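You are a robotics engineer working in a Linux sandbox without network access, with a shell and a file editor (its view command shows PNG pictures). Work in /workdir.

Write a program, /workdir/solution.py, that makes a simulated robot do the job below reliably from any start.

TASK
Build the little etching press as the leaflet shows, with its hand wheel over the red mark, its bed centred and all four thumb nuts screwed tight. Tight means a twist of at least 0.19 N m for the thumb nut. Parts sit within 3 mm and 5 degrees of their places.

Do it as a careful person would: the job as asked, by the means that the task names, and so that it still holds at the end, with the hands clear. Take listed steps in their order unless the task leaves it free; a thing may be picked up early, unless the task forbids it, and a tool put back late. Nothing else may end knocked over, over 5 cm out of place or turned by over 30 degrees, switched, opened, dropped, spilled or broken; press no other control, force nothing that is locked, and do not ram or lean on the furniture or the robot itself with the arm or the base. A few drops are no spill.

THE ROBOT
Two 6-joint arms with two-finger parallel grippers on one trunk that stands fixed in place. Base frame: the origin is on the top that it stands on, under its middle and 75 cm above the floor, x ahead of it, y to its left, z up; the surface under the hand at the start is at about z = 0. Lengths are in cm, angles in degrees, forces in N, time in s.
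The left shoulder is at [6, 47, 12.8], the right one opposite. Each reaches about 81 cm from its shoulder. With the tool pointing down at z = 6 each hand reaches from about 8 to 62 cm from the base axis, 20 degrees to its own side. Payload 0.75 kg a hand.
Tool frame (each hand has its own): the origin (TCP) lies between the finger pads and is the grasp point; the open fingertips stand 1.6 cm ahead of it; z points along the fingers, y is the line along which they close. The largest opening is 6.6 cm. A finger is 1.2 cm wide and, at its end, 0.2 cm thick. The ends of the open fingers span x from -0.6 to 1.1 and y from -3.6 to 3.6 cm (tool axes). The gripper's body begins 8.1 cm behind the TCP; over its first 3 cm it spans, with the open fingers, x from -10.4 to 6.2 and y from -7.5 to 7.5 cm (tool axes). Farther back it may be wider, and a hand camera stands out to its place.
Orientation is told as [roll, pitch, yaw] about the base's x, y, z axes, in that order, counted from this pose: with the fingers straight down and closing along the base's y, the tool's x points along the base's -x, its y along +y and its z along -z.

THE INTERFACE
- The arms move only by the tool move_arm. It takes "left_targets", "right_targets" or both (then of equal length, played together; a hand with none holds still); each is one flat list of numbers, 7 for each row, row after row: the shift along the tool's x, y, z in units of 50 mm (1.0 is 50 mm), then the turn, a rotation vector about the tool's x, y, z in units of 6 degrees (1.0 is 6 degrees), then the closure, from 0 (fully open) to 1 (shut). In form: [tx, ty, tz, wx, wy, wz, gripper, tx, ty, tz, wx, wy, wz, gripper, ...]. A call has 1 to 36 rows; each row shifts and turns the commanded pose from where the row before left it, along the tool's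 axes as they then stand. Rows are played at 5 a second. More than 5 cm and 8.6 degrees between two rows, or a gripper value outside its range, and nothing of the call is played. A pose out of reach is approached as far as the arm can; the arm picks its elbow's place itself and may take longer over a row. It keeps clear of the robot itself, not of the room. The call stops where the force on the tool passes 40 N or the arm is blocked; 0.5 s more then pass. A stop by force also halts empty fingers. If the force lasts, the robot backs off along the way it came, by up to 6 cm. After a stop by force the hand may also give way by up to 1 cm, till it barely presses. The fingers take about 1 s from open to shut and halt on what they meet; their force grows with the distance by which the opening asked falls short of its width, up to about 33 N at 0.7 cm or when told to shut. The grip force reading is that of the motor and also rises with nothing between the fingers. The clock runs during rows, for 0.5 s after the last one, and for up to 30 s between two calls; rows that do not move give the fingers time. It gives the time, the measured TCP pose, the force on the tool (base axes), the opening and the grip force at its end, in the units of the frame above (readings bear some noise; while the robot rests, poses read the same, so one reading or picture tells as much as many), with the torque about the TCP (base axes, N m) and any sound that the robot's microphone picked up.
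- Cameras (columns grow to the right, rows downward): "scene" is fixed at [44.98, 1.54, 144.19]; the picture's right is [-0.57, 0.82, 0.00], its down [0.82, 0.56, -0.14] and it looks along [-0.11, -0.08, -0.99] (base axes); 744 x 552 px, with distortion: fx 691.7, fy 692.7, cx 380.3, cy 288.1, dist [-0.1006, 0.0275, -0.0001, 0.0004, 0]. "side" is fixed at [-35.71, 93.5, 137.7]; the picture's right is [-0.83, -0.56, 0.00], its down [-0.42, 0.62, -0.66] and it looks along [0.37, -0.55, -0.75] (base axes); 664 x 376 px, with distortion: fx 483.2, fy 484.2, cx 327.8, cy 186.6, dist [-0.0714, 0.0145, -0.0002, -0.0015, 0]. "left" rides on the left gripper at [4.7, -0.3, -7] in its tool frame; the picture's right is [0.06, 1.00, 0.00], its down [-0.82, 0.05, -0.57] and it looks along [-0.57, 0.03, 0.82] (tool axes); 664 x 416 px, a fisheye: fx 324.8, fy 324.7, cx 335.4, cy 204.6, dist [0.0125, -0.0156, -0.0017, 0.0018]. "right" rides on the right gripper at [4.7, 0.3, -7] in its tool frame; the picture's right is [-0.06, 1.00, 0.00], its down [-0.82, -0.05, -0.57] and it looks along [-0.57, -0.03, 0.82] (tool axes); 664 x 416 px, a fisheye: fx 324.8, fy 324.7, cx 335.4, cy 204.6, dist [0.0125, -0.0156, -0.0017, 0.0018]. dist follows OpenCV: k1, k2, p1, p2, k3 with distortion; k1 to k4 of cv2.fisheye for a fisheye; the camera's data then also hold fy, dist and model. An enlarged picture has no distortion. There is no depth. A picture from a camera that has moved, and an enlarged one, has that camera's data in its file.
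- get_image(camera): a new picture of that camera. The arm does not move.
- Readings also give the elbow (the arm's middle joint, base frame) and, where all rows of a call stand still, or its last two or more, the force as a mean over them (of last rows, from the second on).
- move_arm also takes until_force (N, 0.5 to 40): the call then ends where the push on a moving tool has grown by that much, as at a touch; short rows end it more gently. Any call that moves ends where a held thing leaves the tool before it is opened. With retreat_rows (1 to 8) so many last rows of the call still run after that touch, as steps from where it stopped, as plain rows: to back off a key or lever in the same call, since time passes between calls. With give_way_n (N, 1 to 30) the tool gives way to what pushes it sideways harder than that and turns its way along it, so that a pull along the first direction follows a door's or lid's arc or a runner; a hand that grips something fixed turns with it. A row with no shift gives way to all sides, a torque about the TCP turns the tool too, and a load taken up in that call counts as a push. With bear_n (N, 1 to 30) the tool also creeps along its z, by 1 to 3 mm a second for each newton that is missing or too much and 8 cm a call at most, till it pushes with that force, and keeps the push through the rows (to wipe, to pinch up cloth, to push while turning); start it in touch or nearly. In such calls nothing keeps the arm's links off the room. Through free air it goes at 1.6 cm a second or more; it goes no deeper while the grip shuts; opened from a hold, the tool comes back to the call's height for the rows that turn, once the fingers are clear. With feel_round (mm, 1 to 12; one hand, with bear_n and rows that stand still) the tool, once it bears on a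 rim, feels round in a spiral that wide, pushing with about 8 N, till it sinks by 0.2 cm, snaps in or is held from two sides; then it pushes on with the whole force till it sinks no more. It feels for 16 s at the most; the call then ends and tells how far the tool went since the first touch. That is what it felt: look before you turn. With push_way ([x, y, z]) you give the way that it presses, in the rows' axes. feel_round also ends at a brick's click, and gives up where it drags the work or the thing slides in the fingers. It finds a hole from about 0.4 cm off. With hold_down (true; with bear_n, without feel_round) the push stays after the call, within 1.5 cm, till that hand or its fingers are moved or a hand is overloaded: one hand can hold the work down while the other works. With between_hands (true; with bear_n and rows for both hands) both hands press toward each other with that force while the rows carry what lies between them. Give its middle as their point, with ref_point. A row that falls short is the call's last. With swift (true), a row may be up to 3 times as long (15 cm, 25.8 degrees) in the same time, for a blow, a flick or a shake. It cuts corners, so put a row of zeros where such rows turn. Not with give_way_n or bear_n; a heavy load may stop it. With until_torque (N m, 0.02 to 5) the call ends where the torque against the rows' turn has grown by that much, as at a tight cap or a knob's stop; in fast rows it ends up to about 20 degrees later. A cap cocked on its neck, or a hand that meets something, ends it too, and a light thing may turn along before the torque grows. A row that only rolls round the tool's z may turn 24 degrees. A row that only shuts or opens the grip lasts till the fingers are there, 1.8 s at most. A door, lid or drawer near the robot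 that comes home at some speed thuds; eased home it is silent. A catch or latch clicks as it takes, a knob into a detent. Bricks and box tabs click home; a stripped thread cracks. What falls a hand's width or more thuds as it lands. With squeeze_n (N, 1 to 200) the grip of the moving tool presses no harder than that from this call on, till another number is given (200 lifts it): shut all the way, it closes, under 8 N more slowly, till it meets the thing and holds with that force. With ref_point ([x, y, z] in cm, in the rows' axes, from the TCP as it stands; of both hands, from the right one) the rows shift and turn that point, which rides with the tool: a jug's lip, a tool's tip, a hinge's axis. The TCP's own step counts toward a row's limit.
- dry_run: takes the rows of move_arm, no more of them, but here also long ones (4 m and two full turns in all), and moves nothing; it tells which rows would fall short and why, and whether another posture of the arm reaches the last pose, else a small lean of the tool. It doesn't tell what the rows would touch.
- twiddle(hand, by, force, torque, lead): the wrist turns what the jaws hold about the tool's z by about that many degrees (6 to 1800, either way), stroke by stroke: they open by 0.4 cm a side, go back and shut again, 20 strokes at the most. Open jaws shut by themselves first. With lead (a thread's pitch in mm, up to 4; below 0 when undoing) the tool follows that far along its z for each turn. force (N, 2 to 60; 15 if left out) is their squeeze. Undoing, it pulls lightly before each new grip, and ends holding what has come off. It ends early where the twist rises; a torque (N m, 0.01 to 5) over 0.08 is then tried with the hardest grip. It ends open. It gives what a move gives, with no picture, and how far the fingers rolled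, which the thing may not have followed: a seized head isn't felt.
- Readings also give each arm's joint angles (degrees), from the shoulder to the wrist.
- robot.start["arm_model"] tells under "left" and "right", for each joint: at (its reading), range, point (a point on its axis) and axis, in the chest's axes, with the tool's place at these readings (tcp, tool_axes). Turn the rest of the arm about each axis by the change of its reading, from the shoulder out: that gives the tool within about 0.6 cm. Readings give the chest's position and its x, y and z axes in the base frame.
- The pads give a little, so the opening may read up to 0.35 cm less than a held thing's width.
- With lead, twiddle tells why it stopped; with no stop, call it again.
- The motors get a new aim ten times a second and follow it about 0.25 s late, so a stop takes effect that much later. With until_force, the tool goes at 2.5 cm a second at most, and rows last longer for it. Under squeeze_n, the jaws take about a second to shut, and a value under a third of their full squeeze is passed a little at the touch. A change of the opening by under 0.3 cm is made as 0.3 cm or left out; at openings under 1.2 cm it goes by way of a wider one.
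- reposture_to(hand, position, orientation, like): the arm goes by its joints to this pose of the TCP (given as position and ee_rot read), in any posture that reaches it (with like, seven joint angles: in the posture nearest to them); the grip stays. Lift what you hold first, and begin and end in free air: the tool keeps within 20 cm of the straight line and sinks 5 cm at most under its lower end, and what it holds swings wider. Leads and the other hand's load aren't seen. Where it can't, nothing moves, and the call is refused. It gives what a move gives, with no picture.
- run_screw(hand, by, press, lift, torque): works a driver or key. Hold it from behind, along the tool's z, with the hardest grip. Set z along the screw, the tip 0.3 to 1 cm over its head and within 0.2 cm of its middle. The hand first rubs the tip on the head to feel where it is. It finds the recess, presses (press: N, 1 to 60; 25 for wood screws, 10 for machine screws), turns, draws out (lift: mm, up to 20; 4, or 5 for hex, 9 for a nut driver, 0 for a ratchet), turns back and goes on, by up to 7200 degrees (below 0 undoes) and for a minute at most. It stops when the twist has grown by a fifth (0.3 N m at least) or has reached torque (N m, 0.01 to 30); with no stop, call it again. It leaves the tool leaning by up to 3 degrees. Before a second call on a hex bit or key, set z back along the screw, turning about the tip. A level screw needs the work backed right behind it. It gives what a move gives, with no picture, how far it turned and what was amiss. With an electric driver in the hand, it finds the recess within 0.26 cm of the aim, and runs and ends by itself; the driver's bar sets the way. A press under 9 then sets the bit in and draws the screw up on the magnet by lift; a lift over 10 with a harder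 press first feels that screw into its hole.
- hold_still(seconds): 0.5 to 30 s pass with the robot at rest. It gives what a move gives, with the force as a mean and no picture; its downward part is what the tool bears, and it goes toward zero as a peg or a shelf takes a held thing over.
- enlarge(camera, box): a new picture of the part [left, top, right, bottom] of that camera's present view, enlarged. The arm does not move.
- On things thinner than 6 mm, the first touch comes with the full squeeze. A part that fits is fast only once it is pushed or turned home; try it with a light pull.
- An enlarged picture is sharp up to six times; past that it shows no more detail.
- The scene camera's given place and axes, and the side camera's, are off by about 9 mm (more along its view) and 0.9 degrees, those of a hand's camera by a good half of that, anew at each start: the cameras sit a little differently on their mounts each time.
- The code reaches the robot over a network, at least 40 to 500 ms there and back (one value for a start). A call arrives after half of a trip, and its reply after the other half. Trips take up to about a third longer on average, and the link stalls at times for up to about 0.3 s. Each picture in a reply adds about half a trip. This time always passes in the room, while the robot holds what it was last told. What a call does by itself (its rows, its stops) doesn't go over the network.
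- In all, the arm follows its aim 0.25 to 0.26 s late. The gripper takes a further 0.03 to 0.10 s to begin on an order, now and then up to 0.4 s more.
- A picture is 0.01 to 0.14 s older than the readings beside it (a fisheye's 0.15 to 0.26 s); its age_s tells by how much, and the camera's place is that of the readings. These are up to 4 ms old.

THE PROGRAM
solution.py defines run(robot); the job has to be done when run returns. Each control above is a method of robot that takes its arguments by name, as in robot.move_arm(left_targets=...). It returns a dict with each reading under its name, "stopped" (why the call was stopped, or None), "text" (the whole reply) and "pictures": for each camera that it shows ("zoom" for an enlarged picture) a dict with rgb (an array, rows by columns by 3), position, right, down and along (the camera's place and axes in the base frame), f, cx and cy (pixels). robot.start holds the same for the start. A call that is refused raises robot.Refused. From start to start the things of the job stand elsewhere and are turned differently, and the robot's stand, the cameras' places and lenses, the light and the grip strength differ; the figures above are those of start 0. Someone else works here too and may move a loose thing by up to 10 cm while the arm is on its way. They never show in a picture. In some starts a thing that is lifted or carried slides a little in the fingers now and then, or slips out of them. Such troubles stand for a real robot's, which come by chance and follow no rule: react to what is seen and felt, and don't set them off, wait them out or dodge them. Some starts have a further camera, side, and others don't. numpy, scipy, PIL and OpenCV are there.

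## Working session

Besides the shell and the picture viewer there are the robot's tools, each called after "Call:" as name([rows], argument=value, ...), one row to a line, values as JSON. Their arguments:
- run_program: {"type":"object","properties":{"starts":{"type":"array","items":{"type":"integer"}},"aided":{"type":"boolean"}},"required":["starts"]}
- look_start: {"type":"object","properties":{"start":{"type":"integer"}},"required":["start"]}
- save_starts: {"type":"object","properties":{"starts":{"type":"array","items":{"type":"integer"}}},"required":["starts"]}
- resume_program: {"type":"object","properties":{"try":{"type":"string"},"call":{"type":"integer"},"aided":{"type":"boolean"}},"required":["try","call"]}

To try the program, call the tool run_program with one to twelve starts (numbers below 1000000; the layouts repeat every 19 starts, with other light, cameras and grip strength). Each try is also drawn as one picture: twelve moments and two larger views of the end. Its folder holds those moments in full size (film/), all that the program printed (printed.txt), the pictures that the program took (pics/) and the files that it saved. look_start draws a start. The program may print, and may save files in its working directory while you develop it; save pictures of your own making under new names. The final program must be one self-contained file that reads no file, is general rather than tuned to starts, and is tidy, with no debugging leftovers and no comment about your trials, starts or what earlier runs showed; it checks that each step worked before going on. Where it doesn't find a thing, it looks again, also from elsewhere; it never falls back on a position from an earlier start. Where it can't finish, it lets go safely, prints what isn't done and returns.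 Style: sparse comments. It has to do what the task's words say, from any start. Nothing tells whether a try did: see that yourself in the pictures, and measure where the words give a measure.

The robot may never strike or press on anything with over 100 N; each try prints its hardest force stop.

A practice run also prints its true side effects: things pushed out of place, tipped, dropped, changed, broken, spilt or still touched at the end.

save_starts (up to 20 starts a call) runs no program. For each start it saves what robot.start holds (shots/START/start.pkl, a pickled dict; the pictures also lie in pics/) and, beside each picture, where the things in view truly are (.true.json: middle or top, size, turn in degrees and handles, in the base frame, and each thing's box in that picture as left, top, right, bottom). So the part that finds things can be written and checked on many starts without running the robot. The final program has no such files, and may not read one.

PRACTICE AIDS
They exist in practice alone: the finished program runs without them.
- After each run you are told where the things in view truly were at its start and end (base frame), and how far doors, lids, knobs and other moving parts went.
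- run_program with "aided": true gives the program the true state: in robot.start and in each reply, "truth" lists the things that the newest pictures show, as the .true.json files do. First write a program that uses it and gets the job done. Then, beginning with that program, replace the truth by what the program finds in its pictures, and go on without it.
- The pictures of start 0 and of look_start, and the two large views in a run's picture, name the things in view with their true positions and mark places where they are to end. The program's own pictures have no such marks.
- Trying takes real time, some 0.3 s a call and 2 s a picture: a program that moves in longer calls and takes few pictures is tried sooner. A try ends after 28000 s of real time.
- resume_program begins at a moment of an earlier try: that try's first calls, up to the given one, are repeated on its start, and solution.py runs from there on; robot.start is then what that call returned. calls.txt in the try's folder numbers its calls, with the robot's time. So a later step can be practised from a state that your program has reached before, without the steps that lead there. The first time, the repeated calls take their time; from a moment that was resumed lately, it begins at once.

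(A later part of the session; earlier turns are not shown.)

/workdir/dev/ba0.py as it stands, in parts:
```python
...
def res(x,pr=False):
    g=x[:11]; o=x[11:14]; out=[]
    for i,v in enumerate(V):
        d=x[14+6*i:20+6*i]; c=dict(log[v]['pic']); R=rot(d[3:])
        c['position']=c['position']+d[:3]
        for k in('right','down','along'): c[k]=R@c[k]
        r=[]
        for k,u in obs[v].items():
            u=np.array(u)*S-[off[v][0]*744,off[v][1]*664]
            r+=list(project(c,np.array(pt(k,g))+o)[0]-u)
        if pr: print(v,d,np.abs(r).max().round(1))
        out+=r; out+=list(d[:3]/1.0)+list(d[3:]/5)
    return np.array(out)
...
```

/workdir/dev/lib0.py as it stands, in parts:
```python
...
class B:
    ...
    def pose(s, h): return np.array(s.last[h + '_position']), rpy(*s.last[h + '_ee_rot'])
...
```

View /workdir/pics/m.png

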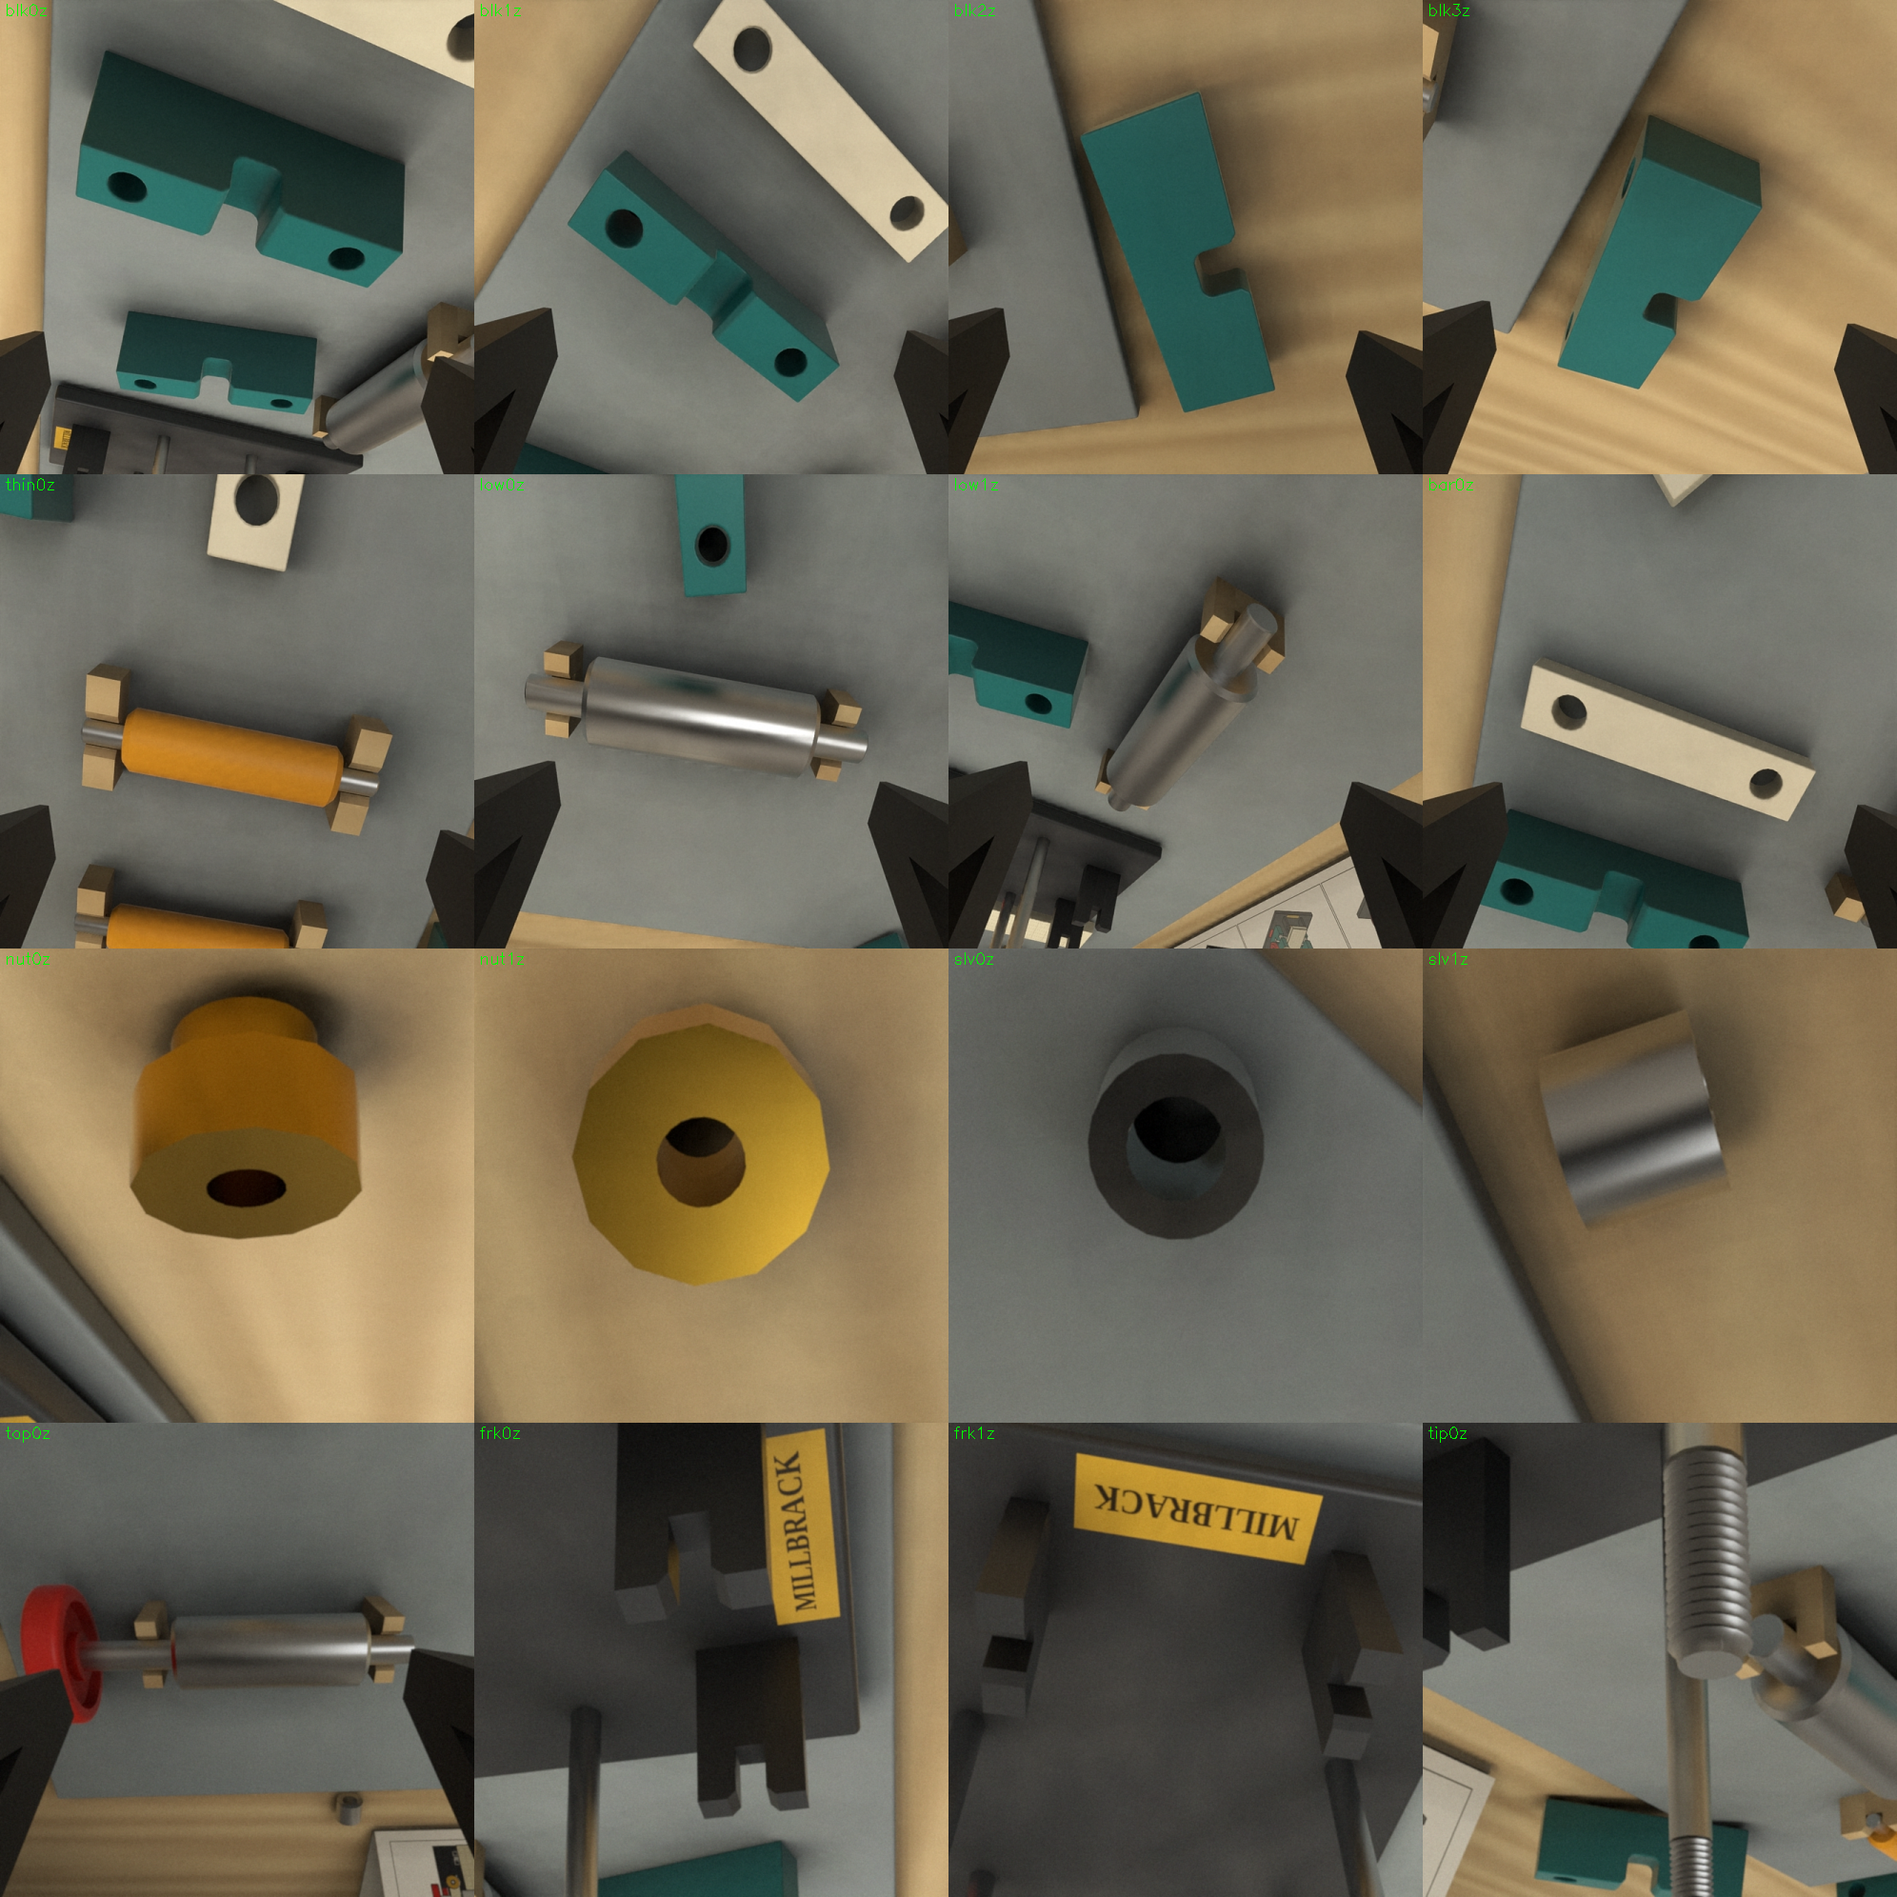

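View /workdir/pics/m2.png

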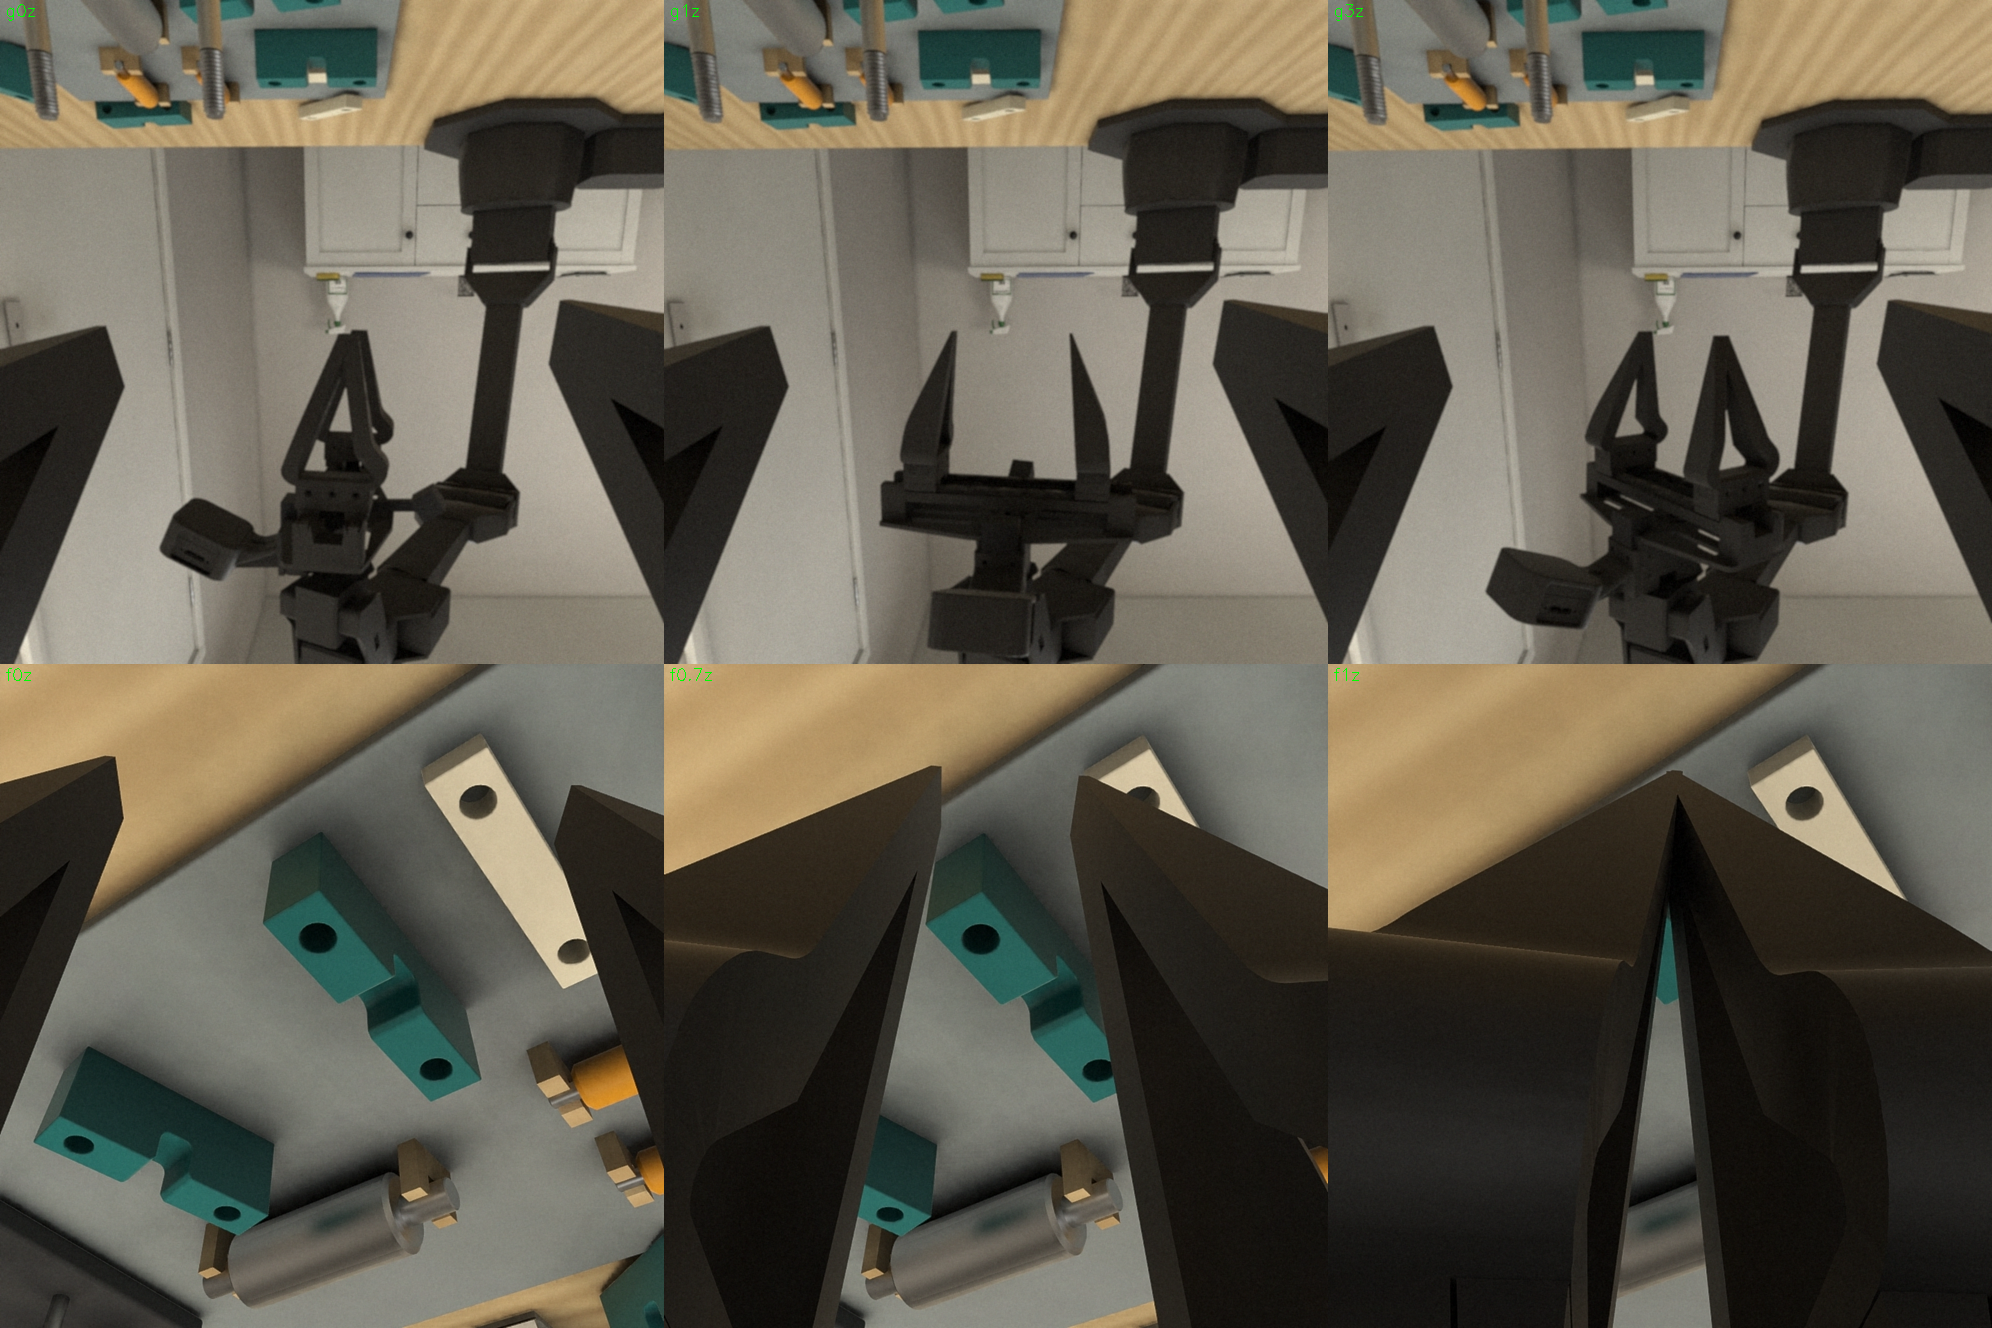

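```bash
mkdir -p /workdir/src; cd /workdir; cat > src/10_geom.py <<'E'
"""Builds the little etching press. Lengths are in cm and angles in degrees; poses are 4 x 4 matrices."""
import itertools

import cv2
import numpy as np
from scipy.optimize import least_squares
from scipy.spatial import ConvexHull
from scipy.spatial.transform import Rotation

X, Y, Z = np.eye(3)
DOWN = np.diag([-1.0, 1.0, -1.0])
RNG = np.random.default_rng(0)


# ---------------------------------------------------------------- geometry

def rot(v):
    return cv2.Rodrigues(np.radians(np.array(v, float)))[0]


def rotvec(R):
    return np.degrees(Rotation.from_matrix(R[:3, :3]).as_rotvec())


def frame(p=(0, 0, 0), R=None):
    T = np.eye(4)
    T[:3, 3] = p
    if R is not None:
        T[:3, :3] = R
    return T


def inv(T):
    return frame(-T[:3, :3].T @ T[:3, 3], T[:3, :3].T)


def apply(T, P):
    return np.asarray(P, float) @ T[:3, :3].T + T[:3, 3]


def norm(v):
    return np.linalg.norm(v, axis=-1)


def unit(v):
    v = np.asarray(v, float)
    return v / (norm(v)[..., None] + 1e-12)


def angle(a, b):
    return np.degrees(np.arccos(np.clip(unit(a) @ unit(b), -1, 1)))


def heading(v):
    return np.degrees(np.arctan2(v[1], v[0]))


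def twist(d, pivot):
    """The motion that turns by d[3:] about pivot and shifts by d[:3]."""
    R = rot(d[3:])
    return frame(pivot - R @ pivot + d[:3], R)


def gap(A, B):
    """The shift and turn that take pose B to pose A."""
    return np.r_[A[:3, 3] - B[:3, 3], rotvec(A[:3, :3] @ B[:3, :3].T)]


def shifted(T, d):
    return frame(T[:3, 3] + d, T[:3, :3])


def swing(a, b):
    """The least rotation that takes direction a to direction b."""
    n = np.cross(unit(a), unit(b))
    return rot(unit(n) * angle(a, b)) if norm(n) > 1e-9 else np.eye(3)


def between(A, B, step, turn):
    """Poses on the straight way from A to B, without A."""
    d = gap(B, A)
    n = max(1, int(np.ceil(max(norm(d[:3]) / step, norm(d[3:]) / turn))))
    return [frame(A[:3, 3] + d[:3] * i / n, rot(d[3:] * i / n) @ A[:3, :3]) for i in range(1, n + 1)]


def across(axis):
    a = unit(np.cross(axis, X if abs(axis[0]) < 0.9 else Y))
    return a, np.cross(axis, a)


def circle(centre, axis, r, n):
    a, b = across(unit(axis))
    t = np.arange(n)[:, None] * 2 * np.pi / n
    return centre + r * (a * np.cos(t) + b * np.sin(t)), b * np.cos(t) - a * np.sin(t)


def corners(lo, hi):
    return np.array(list(itertools.product(*zip(lo, hi))), float)


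class Shape:
    """A thing's visible edges (sharp ones and outlines of round bodies) and the convex solids that it fills."""

    def __init__(self, spacing=0.25):
        self.spacing = spacing
        self.edges = np.zeros((0, 8))    # point, tangent, radius of the round body, colour
        self.solids = []
        self.hull = np.zeros((0, 3))

    def add(self, P, T, r, colour):
        rows = np.c_[P, np.broadcast_to(T, P.shape), np.full(len(P), r), np.full(len(P), COLOURS.index(colour))]
        self.edges = np.r_[self.edges, rows]

    def line(self, a, b, colour, r=0.0, spacing=None):
        a, b = np.array(a, float), np.array(b, float)
        n = max(2, int(round(norm(b - a) / (spacing or self.spacing) + 0.13)))
        P = a + (b - a) * (np.arange(n)[:, None] + 0.8) / (n + 0.6)
        for side in ((r, -r) if r else (0,)):
            self.add(P, unit(b - a), side, colour)

    def lines(self, points, colour, **more):
        for a, b in zip(points, points[1:]):
            self.line(a, b, colour, **more)

    def ring(self, centre, axis, r, colour, n=20):
        self.add(*circle(np.array(centre, float), axis, r, n), 0, colour)

    def solid(self, points):
        planes = ConvexHull(points).equations
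        _, first = np.unique(planes.round(5), axis=0, return_index=True)
        centre = np.mean(points, 0)
        self.solids.append((planes[first], centre, norm(points - centre).max()))
        self.hull = np.r_[self.hull, points]

    def box(self, lo, hi, colour=None):
        P = corners(lo, hi)
        self.solid(P)
        for a, b in itertools.combinations(P, 2):
            if colour and np.count_nonzero(a != b) == 1:
                self.line(a, b, colour)

    def drum(self, a, b, r, colour=None, bevel=0.0, ends=(0, 1), n=20, spacing=None):
        a, b = np.array(a, float), np.array(b, float)
        axis = unit(b - a)
        self.solid(np.r_[circle(a + axis * bevel, axis, r, 12)[0], circle(b - axis * bevel, axis, r, 12)[0]])
        if colour:
            self.line(a + axis * bevel, b - axis * bevel, colour, r, spacing)
            for end in ends:
                self.ring((a, b)[end], axis, r - bevel, colour, n)

    def include(self, other, T):
        E = other.edges.copy()
        E[:, :3], E[:, 3:6] = apply(T, E[:, :3]), E[:, 3:6] @ T[:3, :3].T
        self.edges = np.r_[self.edges, E]
        self.solids += [(planes @ inv(T), apply(T, centre), size) for planes, centre, size in other.solids]
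        self.hull = np.r_[self.hull, apply(T, other.hull)]
        return self

    def outline(self, eye):
        """Edge points, tangents and colours as seen from eye."""
        P, T, r = self.edges[:, :3], self.edges[:, 3:6], self.edges[:, 6:7]
        sight = eye - P
        sight = sight - T * np.sum(sight * T, 1, keepdims=True)
        lean = np.clip(np.abs(r) / (norm(sight)[:, None] + 1e-9), 0, 1)
        sight = unit(sight)
        return P + r * np.sqrt(1 - lean ** 2) * np.cross(T, sight) + np.abs(r) * lean * sight, T, self.edges[:, 7].astype(int)

    def hides(self, eye, P, margin=-0.04):
        hidden = np.zeros(len(P), bool)
        ray = P - eye
        for planes, centre, size in self.solids:
            t = np.clip(ray @ (centre - eye) / np.sum(ray * ray, 1), 0, 1)
            near = np.flatnonzero(~hidden & (norm(eye + t[:, None] * ray - centre) < size + max(margin, 0)))
            if len(near):
                start = planes[:, :3] @ eye + planes[:, 3] - margin
                rate = ray[near] @ planes[:, :3].T + 1e-12
                t = -start / rate
                enter = np.where(rate < 0, t, 0).max(1)
                leave = np.where(rate > 0, t, 1).min(1)
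                hidden[near] = np.maximum(enter, 0) < np.minimum(leave, 1)
        return hidden

    def distance(self, P, cap=2.0):
        """About how far each point lies outside the solids."""
        d = np.full(len(P), cap)
        for planes, centre, size in self.solids:
            near = np.flatnonzero(norm(P - centre) < size + cap)
            if len(near):
                d[near] = np.minimum(d[near], (P[near] @ planes[:, :3].T + planes[:, 3]).max(1))
        return d

E
cat > src/30_vision.py <<'E'

# ---------------------------------------------------------------- pictures

def ramp(x, lo, hi):
    return np.clip((x - lo) / (hi - lo), 0, 1)


def likeness(rgb, colour):
    """How well pixels match a colour, from 0 to 1."""
    r, g, b = (rgb[..., i] + 4 for i in range(3))
    if colour == "teal":
        return ramp(np.minimum(g, 1.15 * b) / r, 1.25, 1.55)
    if colour == "red":
        return ramp(r / np.maximum(g, b), 1.9, 2.6)
    if colour == "gold":
        return ramp(r / b, 2.1, 2.9) * ramp(g / r, 0.38, 0.48) * ramp(r, 25, 45)
    if colour == "cream":
        return ramp(b / r, 0.6, 0.68) * ramp(r / b, 0.98, 1.04) * ramp(g, 95, 135)
    if colour == "dark":
        return ramp(-np.maximum(r, np.maximum(g, b)), -125, -95)
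    return np.ones_like(r)


class View:
    """A picture with its camera's pose (x right, y down, z along)."""

    def __init__(self, picture):
        self.rgb = np.asarray(picture["rgb"])
        axes = np.array([picture["right"], picture["down"], picture["along"]], float).T
        self.T = frame(picture["position"], Rotation.from_matrix(axes).as_matrix())
        self.f = np.array([picture["f"], picture.get("fy", picture["f"])])
        self.c = np.array([picture["cx"], picture["cy"]])
        self.dist = picture.get("dist")
        self.fisheye = picture.get("model") == "fisheye"
        self.size = np.array(self.rgb.shape[1::-1])
        self.smooth = cv2.GaussianBlur(self.rgb.astype(np.float32), (0, 0), 0.8)
        self.tone = np.sqrt(self.smooth + 6) * 10
        self.blind = []    # shapes that hide things from this camera, with their poses in its frame
        self.maps = {}

    def bend(self, r):
        k = self.dist
        if self.fisheye:
            t = np.arctan(r)
            return t * (1 + k[0] * t ** 2 + k[1] * t ** 4 + k[2] * t ** 6 + k[3] * t ** 8)
        return r if k is None else r * (1 + k[0] * r ** 2 + k[1] * r ** 4)

    def project(self, P):
        Q = apply(inv(self.T), P)
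        u = Q[..., :2] / np.maximum(Q[..., 2:], 1e-3)
        r = norm(u)[..., None] + 1e-9
        return u * self.bend(r) / r * self.f + self.c

    def rays(self, uv):
        u = (np.asarray(uv, float) - self.c) / self.f
        r = norm(u)[..., None] + 1e-9
        table = np.tan(np.linspace(0, 1.3 if self.fisheye else 1.1, 600))
        u = u / r * np.interp(r, self.bend(table), table)
        return unit(np.concatenate([u, np.ones_like(r)], -1)) @ self.T[:3, :3].T

    def ground(self, uv, z):
        ray = self.rays(uv)
        return self.T[:3, 3] + ray * ((z - self.T[2, 3]) / np.minimum(ray[..., 2:], -0.02))

    def covers(self, P, border=4):
        uv = self.project(P)
        ahead = unit(P - self.T[:3, 3]) @ self.T[:3, 2] > 0.55
        return ahead & (uv > border).all(-1) & (uv < self.size - 1 - border).all(-1)

    def sees(self, P, others=()):
        seen = self.covers(P)
        for shape, T in [(shape, self.T @ T) for shape, T in self.blind] + list(others):
            back = inv(T)
            seen[seen] = ~shape.hides(apply(back, self.T[:3, 3]), apply(back, P[seen]), 0.06)
        return seen

    def sample(self, image, uv):
        uv = np.asarray(uv, np.float32)
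        return cv2.remap(image, uv[..., 0], uv[..., 1], cv2.INTER_LINEAR, borderMode=cv2.BORDER_REPLICATE)

    def edge_maps(self, colour, level):
        """For eight directions, how near an edge of that colour is, in cells of 2 ** level pixels."""
        if (colour, level) not in self.maps:
            if level == 0:
                gx, gy = (cv2.Sobel(self.tone, cv2.CV_32F, *d, scale=1 / 8) for d in ((1, 0), (0, 1)))
                xx, yy, xy = (gx * gx).sum(2), (gy * gy).sum(2), (gx * gy).sum(2)
                power = np.sqrt(xx + yy)
                power = power ** 2 / (power ** 2 + (2.5 + 2 * np.median(power)) ** 2)
                power *= 0.1 + 0.9 * cv2.dilate(likeness(self.smooth, colour), np.ones((5, 5)))
                way = np.arctan2(2 * xy, xx - yy)
                self.maps[colour, "raw", 0] = [power * ramp(np.cos(way - k * np.pi / 4), 0.55, 0.9) for k in range(8)]
            else:
                self.edge_maps(colour, level - 1)
                self.maps[colour, "raw", level] = [cv2.dilate(m, np.ones((2, 2)), anchor=(0, 0))[::2, ::2]
                                                   for m in self.maps[colour, "raw", level - 1]]
            self.maps[colour, level] = np.array([cv2.GaussianBlur(cv2.dilate(m, np.ones((2, 2))) if level else m, (0, 0), 0.9)
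                                                 for m in self.maps[colour, "raw", level]], np.float32)
        return self.maps[colour, level]


class Trace:
    """The edges of a shape that one view shows, and how they move in the picture with the shape's pose."""

    def __init__(self, view, shape, T, pivot, others):
        eye = apply(inv(T), view.T[:3, 3])
        P, tangent, colour = shape.outline(eye)
        keep = np.flatnonzero(view.sees(apply(T, P), others))
        keep = keep[~shape.hides(eye, P[keep])]
        P, tangent = apply(T, P[keep]), tangent[keep] @ T[:3, :3].T
        uv = view.project(P)
        G = np.stack([view.project(P + 1e-3 * a) - uv for a in (X, Y, Z)], -1) / 1e-3
        along = np.einsum("nij,nj->ni", G, tangent)
        clear = norm(along) > 0.12 * norm(G.reshape(-1, 6))
        self.view, self.index, self.uv, self.colour = view, keep[clear], uv[clear], colour[keep[clear]]
        self.normal = unit(along[clear])[:, ::-1] * [1, -1]
        G, arm = G[clear], (P[clear] - pivot)[:, None]
        self.J = np.concatenate([G, np.radians(np.cross(arm, G))], -1)
        self.Jn = np.einsum("ni,nij->nj", self.normal, self.J)

    def support(self, twists, level):
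        total = np.zeros(len(twists))
        way = np.round(np.arctan2(self.normal[:, 1], self.normal[:, 0]) * 8 / np.pi).astype(int) % 8
        every = 1 + len(self.uv) // 250
        for colour in np.unique(self.colour):
            maps = self.view.edge_maps(COLOURS[colour], level)
            i = np.flatnonzero(self.colour == colour)[::every]
            uv = self.uv[i] + (twists @ self.J[i].reshape(-1, 6).T).reshape(len(twists), -1, 2)
            uv = np.clip(np.round(uv / 2 ** level), 0, np.array(maps.shape[:0:-1]) - 1).astype(int)
            total += every * maps[way[i], uv[..., 1], uv[..., 0]].sum(1)
        return total

    def measure(self, reach):
        """Along each normal: the offset of the likeliest edge, and its strength from 0 to 1."""
        t = np.arange(-reach - 3, reach + 4)
        line = self.uv[:, None] + self.normal[:, None] * t[:, None]
        side = self.normal[:, None, ::-1] * [1, -1]
        tone = sum(self.view.sample(self.view.tone, line + s * side) for s in (-1.5, 0, 1.5)) / 3
        rgb = self.view.sample(self.view.smooth, line)
        match = np.zeros(rgb.shape[:2])
        for colour in np.unique(self.colour):
            match[self.colour == colour] = likeness(rgb[self.colour == colour], COLOURS[colour])
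        slope = norm(tone[:, 2:] - tone[:, :-2]) / 2
        before, here, after = slope[:, 1:-3], slope[:, 2:-2], slope[:, 3:-1]
        strength = here ** 2 / (here ** 2 + 2.5 ** 2) * (0.1 + 0.9 * np.maximum(match[:, :-6], match[:, 6:]))
        strength *= (here >= before) & (here > after)
        rank = strength * (1 + 0.12 * np.log(here + 1)) * np.exp(-(t[3:-3] / reach) ** 2)
        i, j = np.arange(len(rank)), rank.argmax(1)
        curve = np.minimum(before[i, j] - 2 * here[i, j] + after[i, j], -1e-6)
        return t[3:-3][j] + np.clip(0.5 * (before[i, j] - after[i, j]) / curve, -0.5, 0.5), strength[i, j]


class Fit:
    """Lays a shape's edges on those in the views. The columns of prior are the twists about pivot by which T may be off."""

    def __init__(self, views, shape, T, prior, pivot=None, others=(), search=True):
        self.views, self.shape, self.others = views, shape, others
        self.start, self.prior = T, prior
        self.pivot = T[:3, 3].copy() if pivot is None else pivot
        self.x = np.zeros(prior.shape[1])
        self.T, self.score, self.count = T, 0.0, 0
        self.cov = prior @ prior.T
        if search:
            self.search()
        self.refine()

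    def traces(self):
        self.T = twist(self.prior @ self.x, self.pivot) @ self.start
        pivot = self.pivot + (self.prior @ self.x)[:3]
        found = [Trace(view, self.shape, self.T, pivot, self.others) for view in self.views]
        return [trace for trace in found if len(trace.uv) > 3]

    def search(self):
        spread = np.eye(len(self.x))
        for _ in range(2):
            traces = self.traces()
            if not traces:
                return
            count = sum(len(trace.uv) for trace in traces)
            crowd = self.x + 1.3 * RNG.normal(size=(1500, len(self.x))) @ spread.T
            crowd[0] = self.x
            blur = [np.sqrt(np.mean(np.sum((trace.Jn @ self.prior @ spread) ** 2, 1))) for trace in traces]
            stiff = sum((trace.Jn @ self.prior).T @ (trace.Jn @ self.prior) / b ** 2 for trace, b in zip(traces, blur)) / count
            for share in (0.3, 0.15, 0.08, 0.04, 0.04):
                levels = [int(np.clip(np.round(np.log2(share * b + 1e-9)), 0, 5)) for b in blur]
                worth = sum(trace.support((crowd - self.x) @ self.prior.T, level) for trace, level in zip(traces, levels))
                worth = worth / count - 0.004 * np.sum(crowd ** 2, 1)
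                best = crowd[np.argsort(-worth)[:60]]
                jitter = np.linalg.cholesky(np.linalg.inv(stiff * len(self.x) / share ** 2 + 6 * np.eye(len(self.x))))
                crowd = np.r_[best, np.repeat(best, 10, 0) + RNG.normal(size=(600, len(self.x))) @ jitter.T]
            self.x = best[0]
            spread = 0.25 * spread

    def refine(self):
        for reach, width in ((7, 3.0), (4, 1.5), (3, 0.9), (3, 0.7)):
            traces = self.traces()
            if not traces:
                return
            offset, strength = np.concatenate([trace.measure(reach) for trace in traces], 1)
            J = np.concatenate([trace.Jn for trace in traces]) @ self.prior
            step = np.zeros(len(self.x))
            for _ in range(5):
                weight = 0.4 * strength / (1 + ((offset - J @ step) / width) ** 2) ** 2
                H = J.T @ (weight[:, None] * J) + np.eye(len(step))
                step = np.linalg.solve(H, J.T @ (weight * offset) - self.x)
            self.x = self.x + step
        self.T = twist(self.prior @ self.x, self.pivot) @ self.start
        self.cov = self.prior @ np.linalg.inv(H) @ self.prior.T
        self.count = len(offset)
        self.score = float(np.mean(strength * np.exp(-((offset - J @ step) / 1.3) ** 2)))


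def loose(shift, turn, R=None):
    """A prior of independent shifts and turns, along the axes of R."""
    prior = np.diag(np.r_[np.broadcast_to(shift, 3), np.broadcast_to(turn, 3)]).astype(float)
    return np.kron(np.eye(2), np.eye(3) if R is None else R[:3, :3]) @ prior[:, np.diag(prior) > 0]

E
cat > dev/shapes_p.py <<'E'
COLOURS = ("any", "teal", "red", "gold", "cream", "dark")
G = dict(px=3, py=5, H=10.2, pr=0.39, ptop=0.3, bx=10, by=7.5, bev=0.2, rx=2, ry0=-7.3, ry1=-6.3, yx0=-9.7, yx1=-8.3, yy=2.5, mz=0.02,
 fx=7.5, fy0=3.1, fy1=3.9, fw=1.15, fh=3.8, fs=0.35, fd=2.7, thr=8.2,
 hole=0.46, hx=3.0, nw=0.65, nd=0.2, bl=4.2, bw=0.9, bh=1.5, rhole=0.5, rl=4.2, rw=0.9, rh=0.5, rhx=3.0,
 sr=0.8, sh=0.7, si=0.45, nr=1.2, ni=0.42, nc=0.8, nz=-0.2, nh=0.85,
 lr=1.5, ll=3.9, lb=0.15, la=0.6, le=6.0, tr=0.8, tl=2.85, tb=0.1, ta=0.3, te=3.9, w0=7.8, w1=9.2, wr=2.8, bedl=10, bedw=2.9, bedh=0.6)
def base_shape(g):
    s = Shape(0.4); H = g['H']
    s.box((-g['bx']+.06, -g['by']+.06, -1), (g['bx']-.06, g['by']-.06, -0.03))
    x, y, r = g['bx'] - g['bev'], g['by'] - g['bev'], g['bev']
    s.lines([(x, y, -r), (-x, y, -r), (-x, -y, -r), (x, -y, -r), (x, y, -r)], 'dark', r=r, spacing=0.6)
    for a, b in itertools.product((-1, 1), repeat=2):
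        p = np.array([a * g['px'], b * g['py'], 0])
        s.drum(p, p + Z * (H - 0.1), g['pr']); s.line(p + Z * .3, p + Z * (H - 0.2), 'any', g['pr']); s.ring(p + Z * H, Z, g['ptop'], 'any', 12)
        for x0, x1 in ((-g['fw'], -g['fs']), (g['fs'], g['fw'])):
            s.box((a * g['fx'] + x0, b * g['fy0'], 0), (a * g['fx'] + x1, b * g['fy1'], g['fh']))
        s.box((a * g['fx'] - g['fw'], b * g['fy0'], 0), (a * g['fx'] + g['fw'], b * g['fy1'], g['fd']))
        for y in (g['fy0'], g['fy1']):
            for k in (-1, 1):
                s.lines([(a*g['fx'] + k*g['fw'], b*y, 0), (a*g['fx'] + k*g['fw'], b*y, g['fh']), (a*g['fx'] + k*(g['fs']+.2), b*y, g['fh'])], 'dark')
                s.line((a*g['fx'] + k*g['fs'], b*y, g['fd']), (a*g['fx'] + k*g['fs'], b*y, g['fh']-.2), 'dark')
            s.line((a*g['fx'] - g['fs'], b*y, g['fd']), (a*g['fx'] + g['fs'], b*y, g['fd']), 'dark')
        for k in (-1, 1):
            s.line((a*g['fx'] + k*g['fw'], b*g['fy0'], g['fh']), (a*g['fx'] + k*g['fw'], b*g['fy1'], g['fh']), 'dark')
    for col, x0, x1, y0, y1 in (('red', -g['rx'], g['rx'], g['ry0'], g['ry1']), ('gold', g['yx0'], g['yx1'], -g['yy'], g['yy'])):
        z = g['mz']; s.lines([(x0, y0, z), (x1, y0, z), (x1, y1, z), (x0, y1, z), (x0, y0, z)], col, spacing=0.2)
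    return s
def block_shape(g):
    s = Shape(); l, w, h, n, d = g['bl'], g['bw'], g['bh'], g['nw'], g['nd']
    s.box((-l, -w, -h), (l, w, d))
    for a in (-1, 1):
        s.box((a * n, -w, -h), (a * l, w, h))
        for z in (-h, h):
            s.line((a * l, -w, z), (a * l, w, z), 'teal'); s.ring((a * g['hx'], 0, z), Z, g['hole'], 'teal')
        for y in (-w, w):
            s.lines([(0, y, -h), (a * l, y, -h), (a * l, y, h), (a * (n + 0.2), y, h)], 'teal')
            s.line((a * n, y, d + 0.3), (a * n, y, h - 0.2), 'teal'); s.line((0, y, d), (a * 0.35, y, d), 'teal')
    return s
def bar_shape(g):
    s = Shape(); s.box((-g['rl'], -g['rw'], -g['rh']), (g['rl'], g['rw'], g['rh']), 'cream')
    for a, b in itertools.product((-1, 1), repeat=2): s.ring((a * g['rhx'], 0, b * g['rh']), Z, g['rhole'], 'cream')
    return s
def sleeve_shape(g):
    s = Shape(0.15); s.drum(-g['sh'] * Z, g['sh'] * Z, g['sr'], 'any', n=28)
    for b in (-1, 1): s.ring(b * g['sh'] * Z, Z, g['si'], 'any')
    return s
def nut_shape(g):
    s = Shape(0.15); s.drum(g['nz'] * Z, g['nh'] * Z, g['nr'], 'gold', n=28); s.drum(-g['nh'] * Z, g['nz'] * Z, g['nc'], 'gold', ends=(0,))
    for b in (-1, 1): s.ring(b * g['nh'] * Z, Z, g['ni'], 'gold')
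    return s
def roller(r, l, b, a, e0, e1, col):
    s = Shape(); s.drum(-l * Z, l * Z, r, col, b); s.drum(-e0 * Z, -l * Z, a, 'any', ends=(0,), n=12); s.drum(l * Z, e1 * Z, a, 'any', ends=(1,), n=12)
    return s
def lower_shape(g): return roller(g['lr'], g['ll'], g['lb'], g['la'], g['le'], g['le'], 'any')
def thin_shape(g): return roller(g['tr'], g['tl'], g['tb'], g['ta'], g['te'], g['te'], 'gold')
def top_shape(g):
    s = roller(g['lr'], g['ll'], g['lb'], g['la'], g['le'], g['w0'], 'any'); s.drum(g['w0'] * Z, g['w1'] * Z, g['wr'], 'red', 0.15, n=36)
    return s
def bed_shape(g):
    s = Shape(0.4); s.box((-g['bedl'], -g['bedw'], -g['bedh']), (g['bedl'], g['bedw'], g['bedh']), 'cream'); return s
def finger_occ(w):
    s = Shape()
    for k in (-1, 1):
        s.solid(np.array([(x, k * (w / 2 + y), z) for x, y, z in [(.4,0,1.6),(-.4,0,1.6),(.4,.2,1.6),(-.4,.2,1.6),(2.7,0,-4.6),(-2.7,0,-5),(2.7,2.1,-4.6),(-2.7,2.1,-5),(2.7,0,-6),(2.7,2.1,-6),(-2.7,0,-6),(-2.7,2.1,-6)]]))
    return s
E
cat > dev/common.py <<'E'
import pickle, sys, time
for f in ('src/10_geom.py', 'dev/shapes_p.py', 'src/30_vision.py'): exec(open('/workdir/' + f).read())
np.set_printoptions(precision=2, suppress=True, linewidth=200)
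def toolpose(L, h): return frame(L[h+'_position'], Rotation.from_euler('xyz', L[h+'_ee_rot'], degrees=True).as_matrix() @ DOWN)
def load(run):
    out = {}
    for e in pickle.load(open(f'/workdir/runs/{run}/log.pkl', 'rb')):
        out[e['name']] = e; e['file'] = f"/workdir/runs/{run}/{e['name']}.png"
    return out
def view(e):
    v = View(dict(e['pic'], rgb=cv2.imread(e['file'])[..., ::-1]))
    if e['cam'] in ('left', 'right'):
        v.blind = [(finger_occ(e['read'][e['cam'] + '_grip_width']), inv(v.T) @ toolpose(e['read'], e['cam']))]
    return v
def overlay(v, shape, T, others=(), scale=1, im=None):
    if im is None: im = cv2.resize(np.ascontiguousarray(v.rgb[..., ::-1]), None, fx=scale, fy=scale, interpolation=cv2.INTER_CUBIC)
    t = Trace(v, shape, T, T[:3, 3], others)
    if len(t.uv) < 4: return im
    o, s = t.measure(3)
    for u, oo, ss in zip(t.uv, o, s):
        cv2.circle(im, tuple((((u + .5) * scale - .5) * 16).round().astype(int)), 20, (0, 255, 0) if ss > .4 and abs(oo) < 1 else (255, 0, 255), -1, cv2.LINE_AA, 4)
    return im
def mont(ims, ncol, out='/workdir/pics/m.png', scale=1):
    ims = [cv2.resize(i, None, fx=scale, fy=scale, interpolation=cv2.INTER_AREA) for i in ims]
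    H = max(i.shape[0] for i in ims); W = max(i.shape[1] for i in ims)
    ims = [cv2.copyMakeBorder(i, 0, H - i.shape[0], 0, W - i.shape[1], 0) for i in ims]
    while len(ims) % ncol: ims.append(np.zeros_like(ims[0]))
    cv2.imwrite(out, np.vstack([np.hstack(ims[i:i + ncol]) for i in range(0, len(ims), ncol)]))
def refine_params(maker, keys, items, rounds=4, sig=0.3):
    """items: list of [views, T]"""
    for it in range(rounds):
        sh = maker(G); rows = []; n = len(keys); M = len(items)
        H = np.diag(np.r_[np.full(n, 1 / sig ** 2), np.full(6 * M, 1e-2)]); Js = []; os_ = []; ss = []
        for m, item in enumerate(items):
            vs, T = item
            for v in vs:
                t = Trace(v, sh, T, T[:3, 3], ()); o, s = t.measure(10 if it < rounds - 2 else 3)
                J = np.zeros((len(o), n + 6 * M)); J[:, n + 6 * m:n + 6 * m + 6] = t.Jn
                eye = apply(inv(T), v.T[:3, 3])
                for i, k in enumerate(keys):
                    P = maker(dict(G, **{k: G[k] + 1e-4})).outline(eye)[0][t.index]
                    J[:, i] = np.sum((v.project(apply(T, P)) - t.uv) * t.normal, 1) / 1e-4
                Js.append(J); os_.append(o); ss.append(s)
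        J, o, s = np.concatenate(Js), np.concatenate(os_), np.concatenate(ss); step = np.zeros(J.shape[1])
        for width in ((4, 3, 2, 1.5, 1, 1) if it < rounds - 2 else (1, 1, .8, .8)):
            w = s / (1 + ((o - J @ step) / width) ** 2) ** 2
            A = J.T @ (w[:, None] * J) + H; step = np.linalg.solve(A, J.T @ (w * o))
        for i, k in enumerate(keys): G[k] += step[i]
        for m, item in enumerate(items): item[1] = twist(step[n + 6 * m:n + 6 * m + 6], item[1][:3, 3]) @ item[1]
    sd = np.sqrt(np.diag(np.linalg.inv(A)))
    print(' '.join(f'{k}={G[k]:.3f}({sd[i]:.3f})' for i, k in enumerate(keys)), 'score', np.mean(s * np.exp(-(o / 1.3) ** 2)).round(2))
E
cat > dev/geo1.py <<'E'
exec(open('/workdir/dev/common.py').read())
L = load('004_start8'); B = frame((33.3, -6.3, 1.8)); sh = base_shape(G); items = []; ims = []
for n in ['v0', 'v1', 'v2', 'v3', 'v4', 'v5', 'v6', 'v7', 'v8']:
    if n not in L: continue
    v = view(L[n]); t = time.time()
    f = Fit([v], sh, B, loose(0.5, 2.0), v.T[:3, 3]); z = view(L[n + 'z'])
    f2 = Fit([z], sh, f.T, loose(0.1, 0.3), v.T[:3, 3], search=False)
    print(n, f.x, round(f.score, 2), f.count, round(f2.score, 2), gap(f2.T, f.T), round(time.time() - t, 2))
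    items.append([[z], f2.T])
refine_params(base_shape, 'py H pr ptop bx by bev rx ry0 ry1 yx0 yx1 yy mz fx fy0 fy1 fw fh fs fd'.split(), items, 6)
sh = base_shape(G)
mont([overlay(vs[0], sh, T) for vs, T in items[2:8]], 3)
E
python3 dev/geo1.py
```

```text
v0 [ 0.32  0.03 -0.27 -0.4   0.91 -0.53] 0.7 263 0.69 [ 0.04  0.04 -0.06  0.14 -0.16  0.12] 0.22
v1 [ 0.33 -0.45 -0.75 -0.3   0.81 -0.43] 0.57 183 0.57 [ 0.03  0.03  0.02 -0.07 -0.13  0.04] 0.17
v2 [ 0.02 -0.07 -0.7  -0.37  0.78 -0.21] 0.63 333 0.52 [-0.03  0.02  0.03 -0.02 -0.1  -0.29] 0.19
v3 [ 0.01  0.74 -0.23 -0.65  0.81 -0.5 ] 0.62 444 0.57 [ 0.    0.06 -0.01  0.21  0.02  0.04] 0.32
v4 [ 0.    0.99  0.4  -0.75  0.88 -0.68] 0.64 593 0.57 [-0.    0.05  0.01  0.18 -0.12  0.26] 0.27
v5 [-0.77  1.26 -0.08 -0.38  0.82 -0.43] 0.5 506 0.54 [-0.03  0.    0.02  0.19  0.    0.23] 0.25
v6 [ 0.7  -0.2  -0.44 -0.39  0.68 -0.78] 0.58 610 0.57 [ 0.04  0.04  0.03  0.16 -0.14  0.2 ] 0.23
v7 [ 1.09 -0.41 -0.02 -0.12  0.41 -0.87] 0.59 562 0.57 [ 0.01  0.04  0.04  0.01 -0.08  0.09] 0.23
v8 [ 0.24  0.71  0.56 -0.67  0.69 -0.89] 0.6 588 0.58 [ 0.03  0.09 -0.02  0.17 -0.09  0.11] 0.23
py=5.002(0.003) H=10.283(0.008) pr=0.395(0.001) ptop=0.359(0.005) bx=9.928(0.007) by=7.457(0.005) bev=0.000(0.001) rx=2.015(0.006) ry0=-7.308(0.006) ry1=-6.272(0.005) yx0=-9.705(0.007) yx1=-8.291(0.006) yy=2.509(0.005) mz=0.090(0.005) fx=7.494(0.004) fy0=2.998(0.003) fy1=3.800(0.004) fw=1.200(0.002) fh=4.108(0.006) fs=0.335(0.005) fd=2.805(0.013) score 0.77
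```

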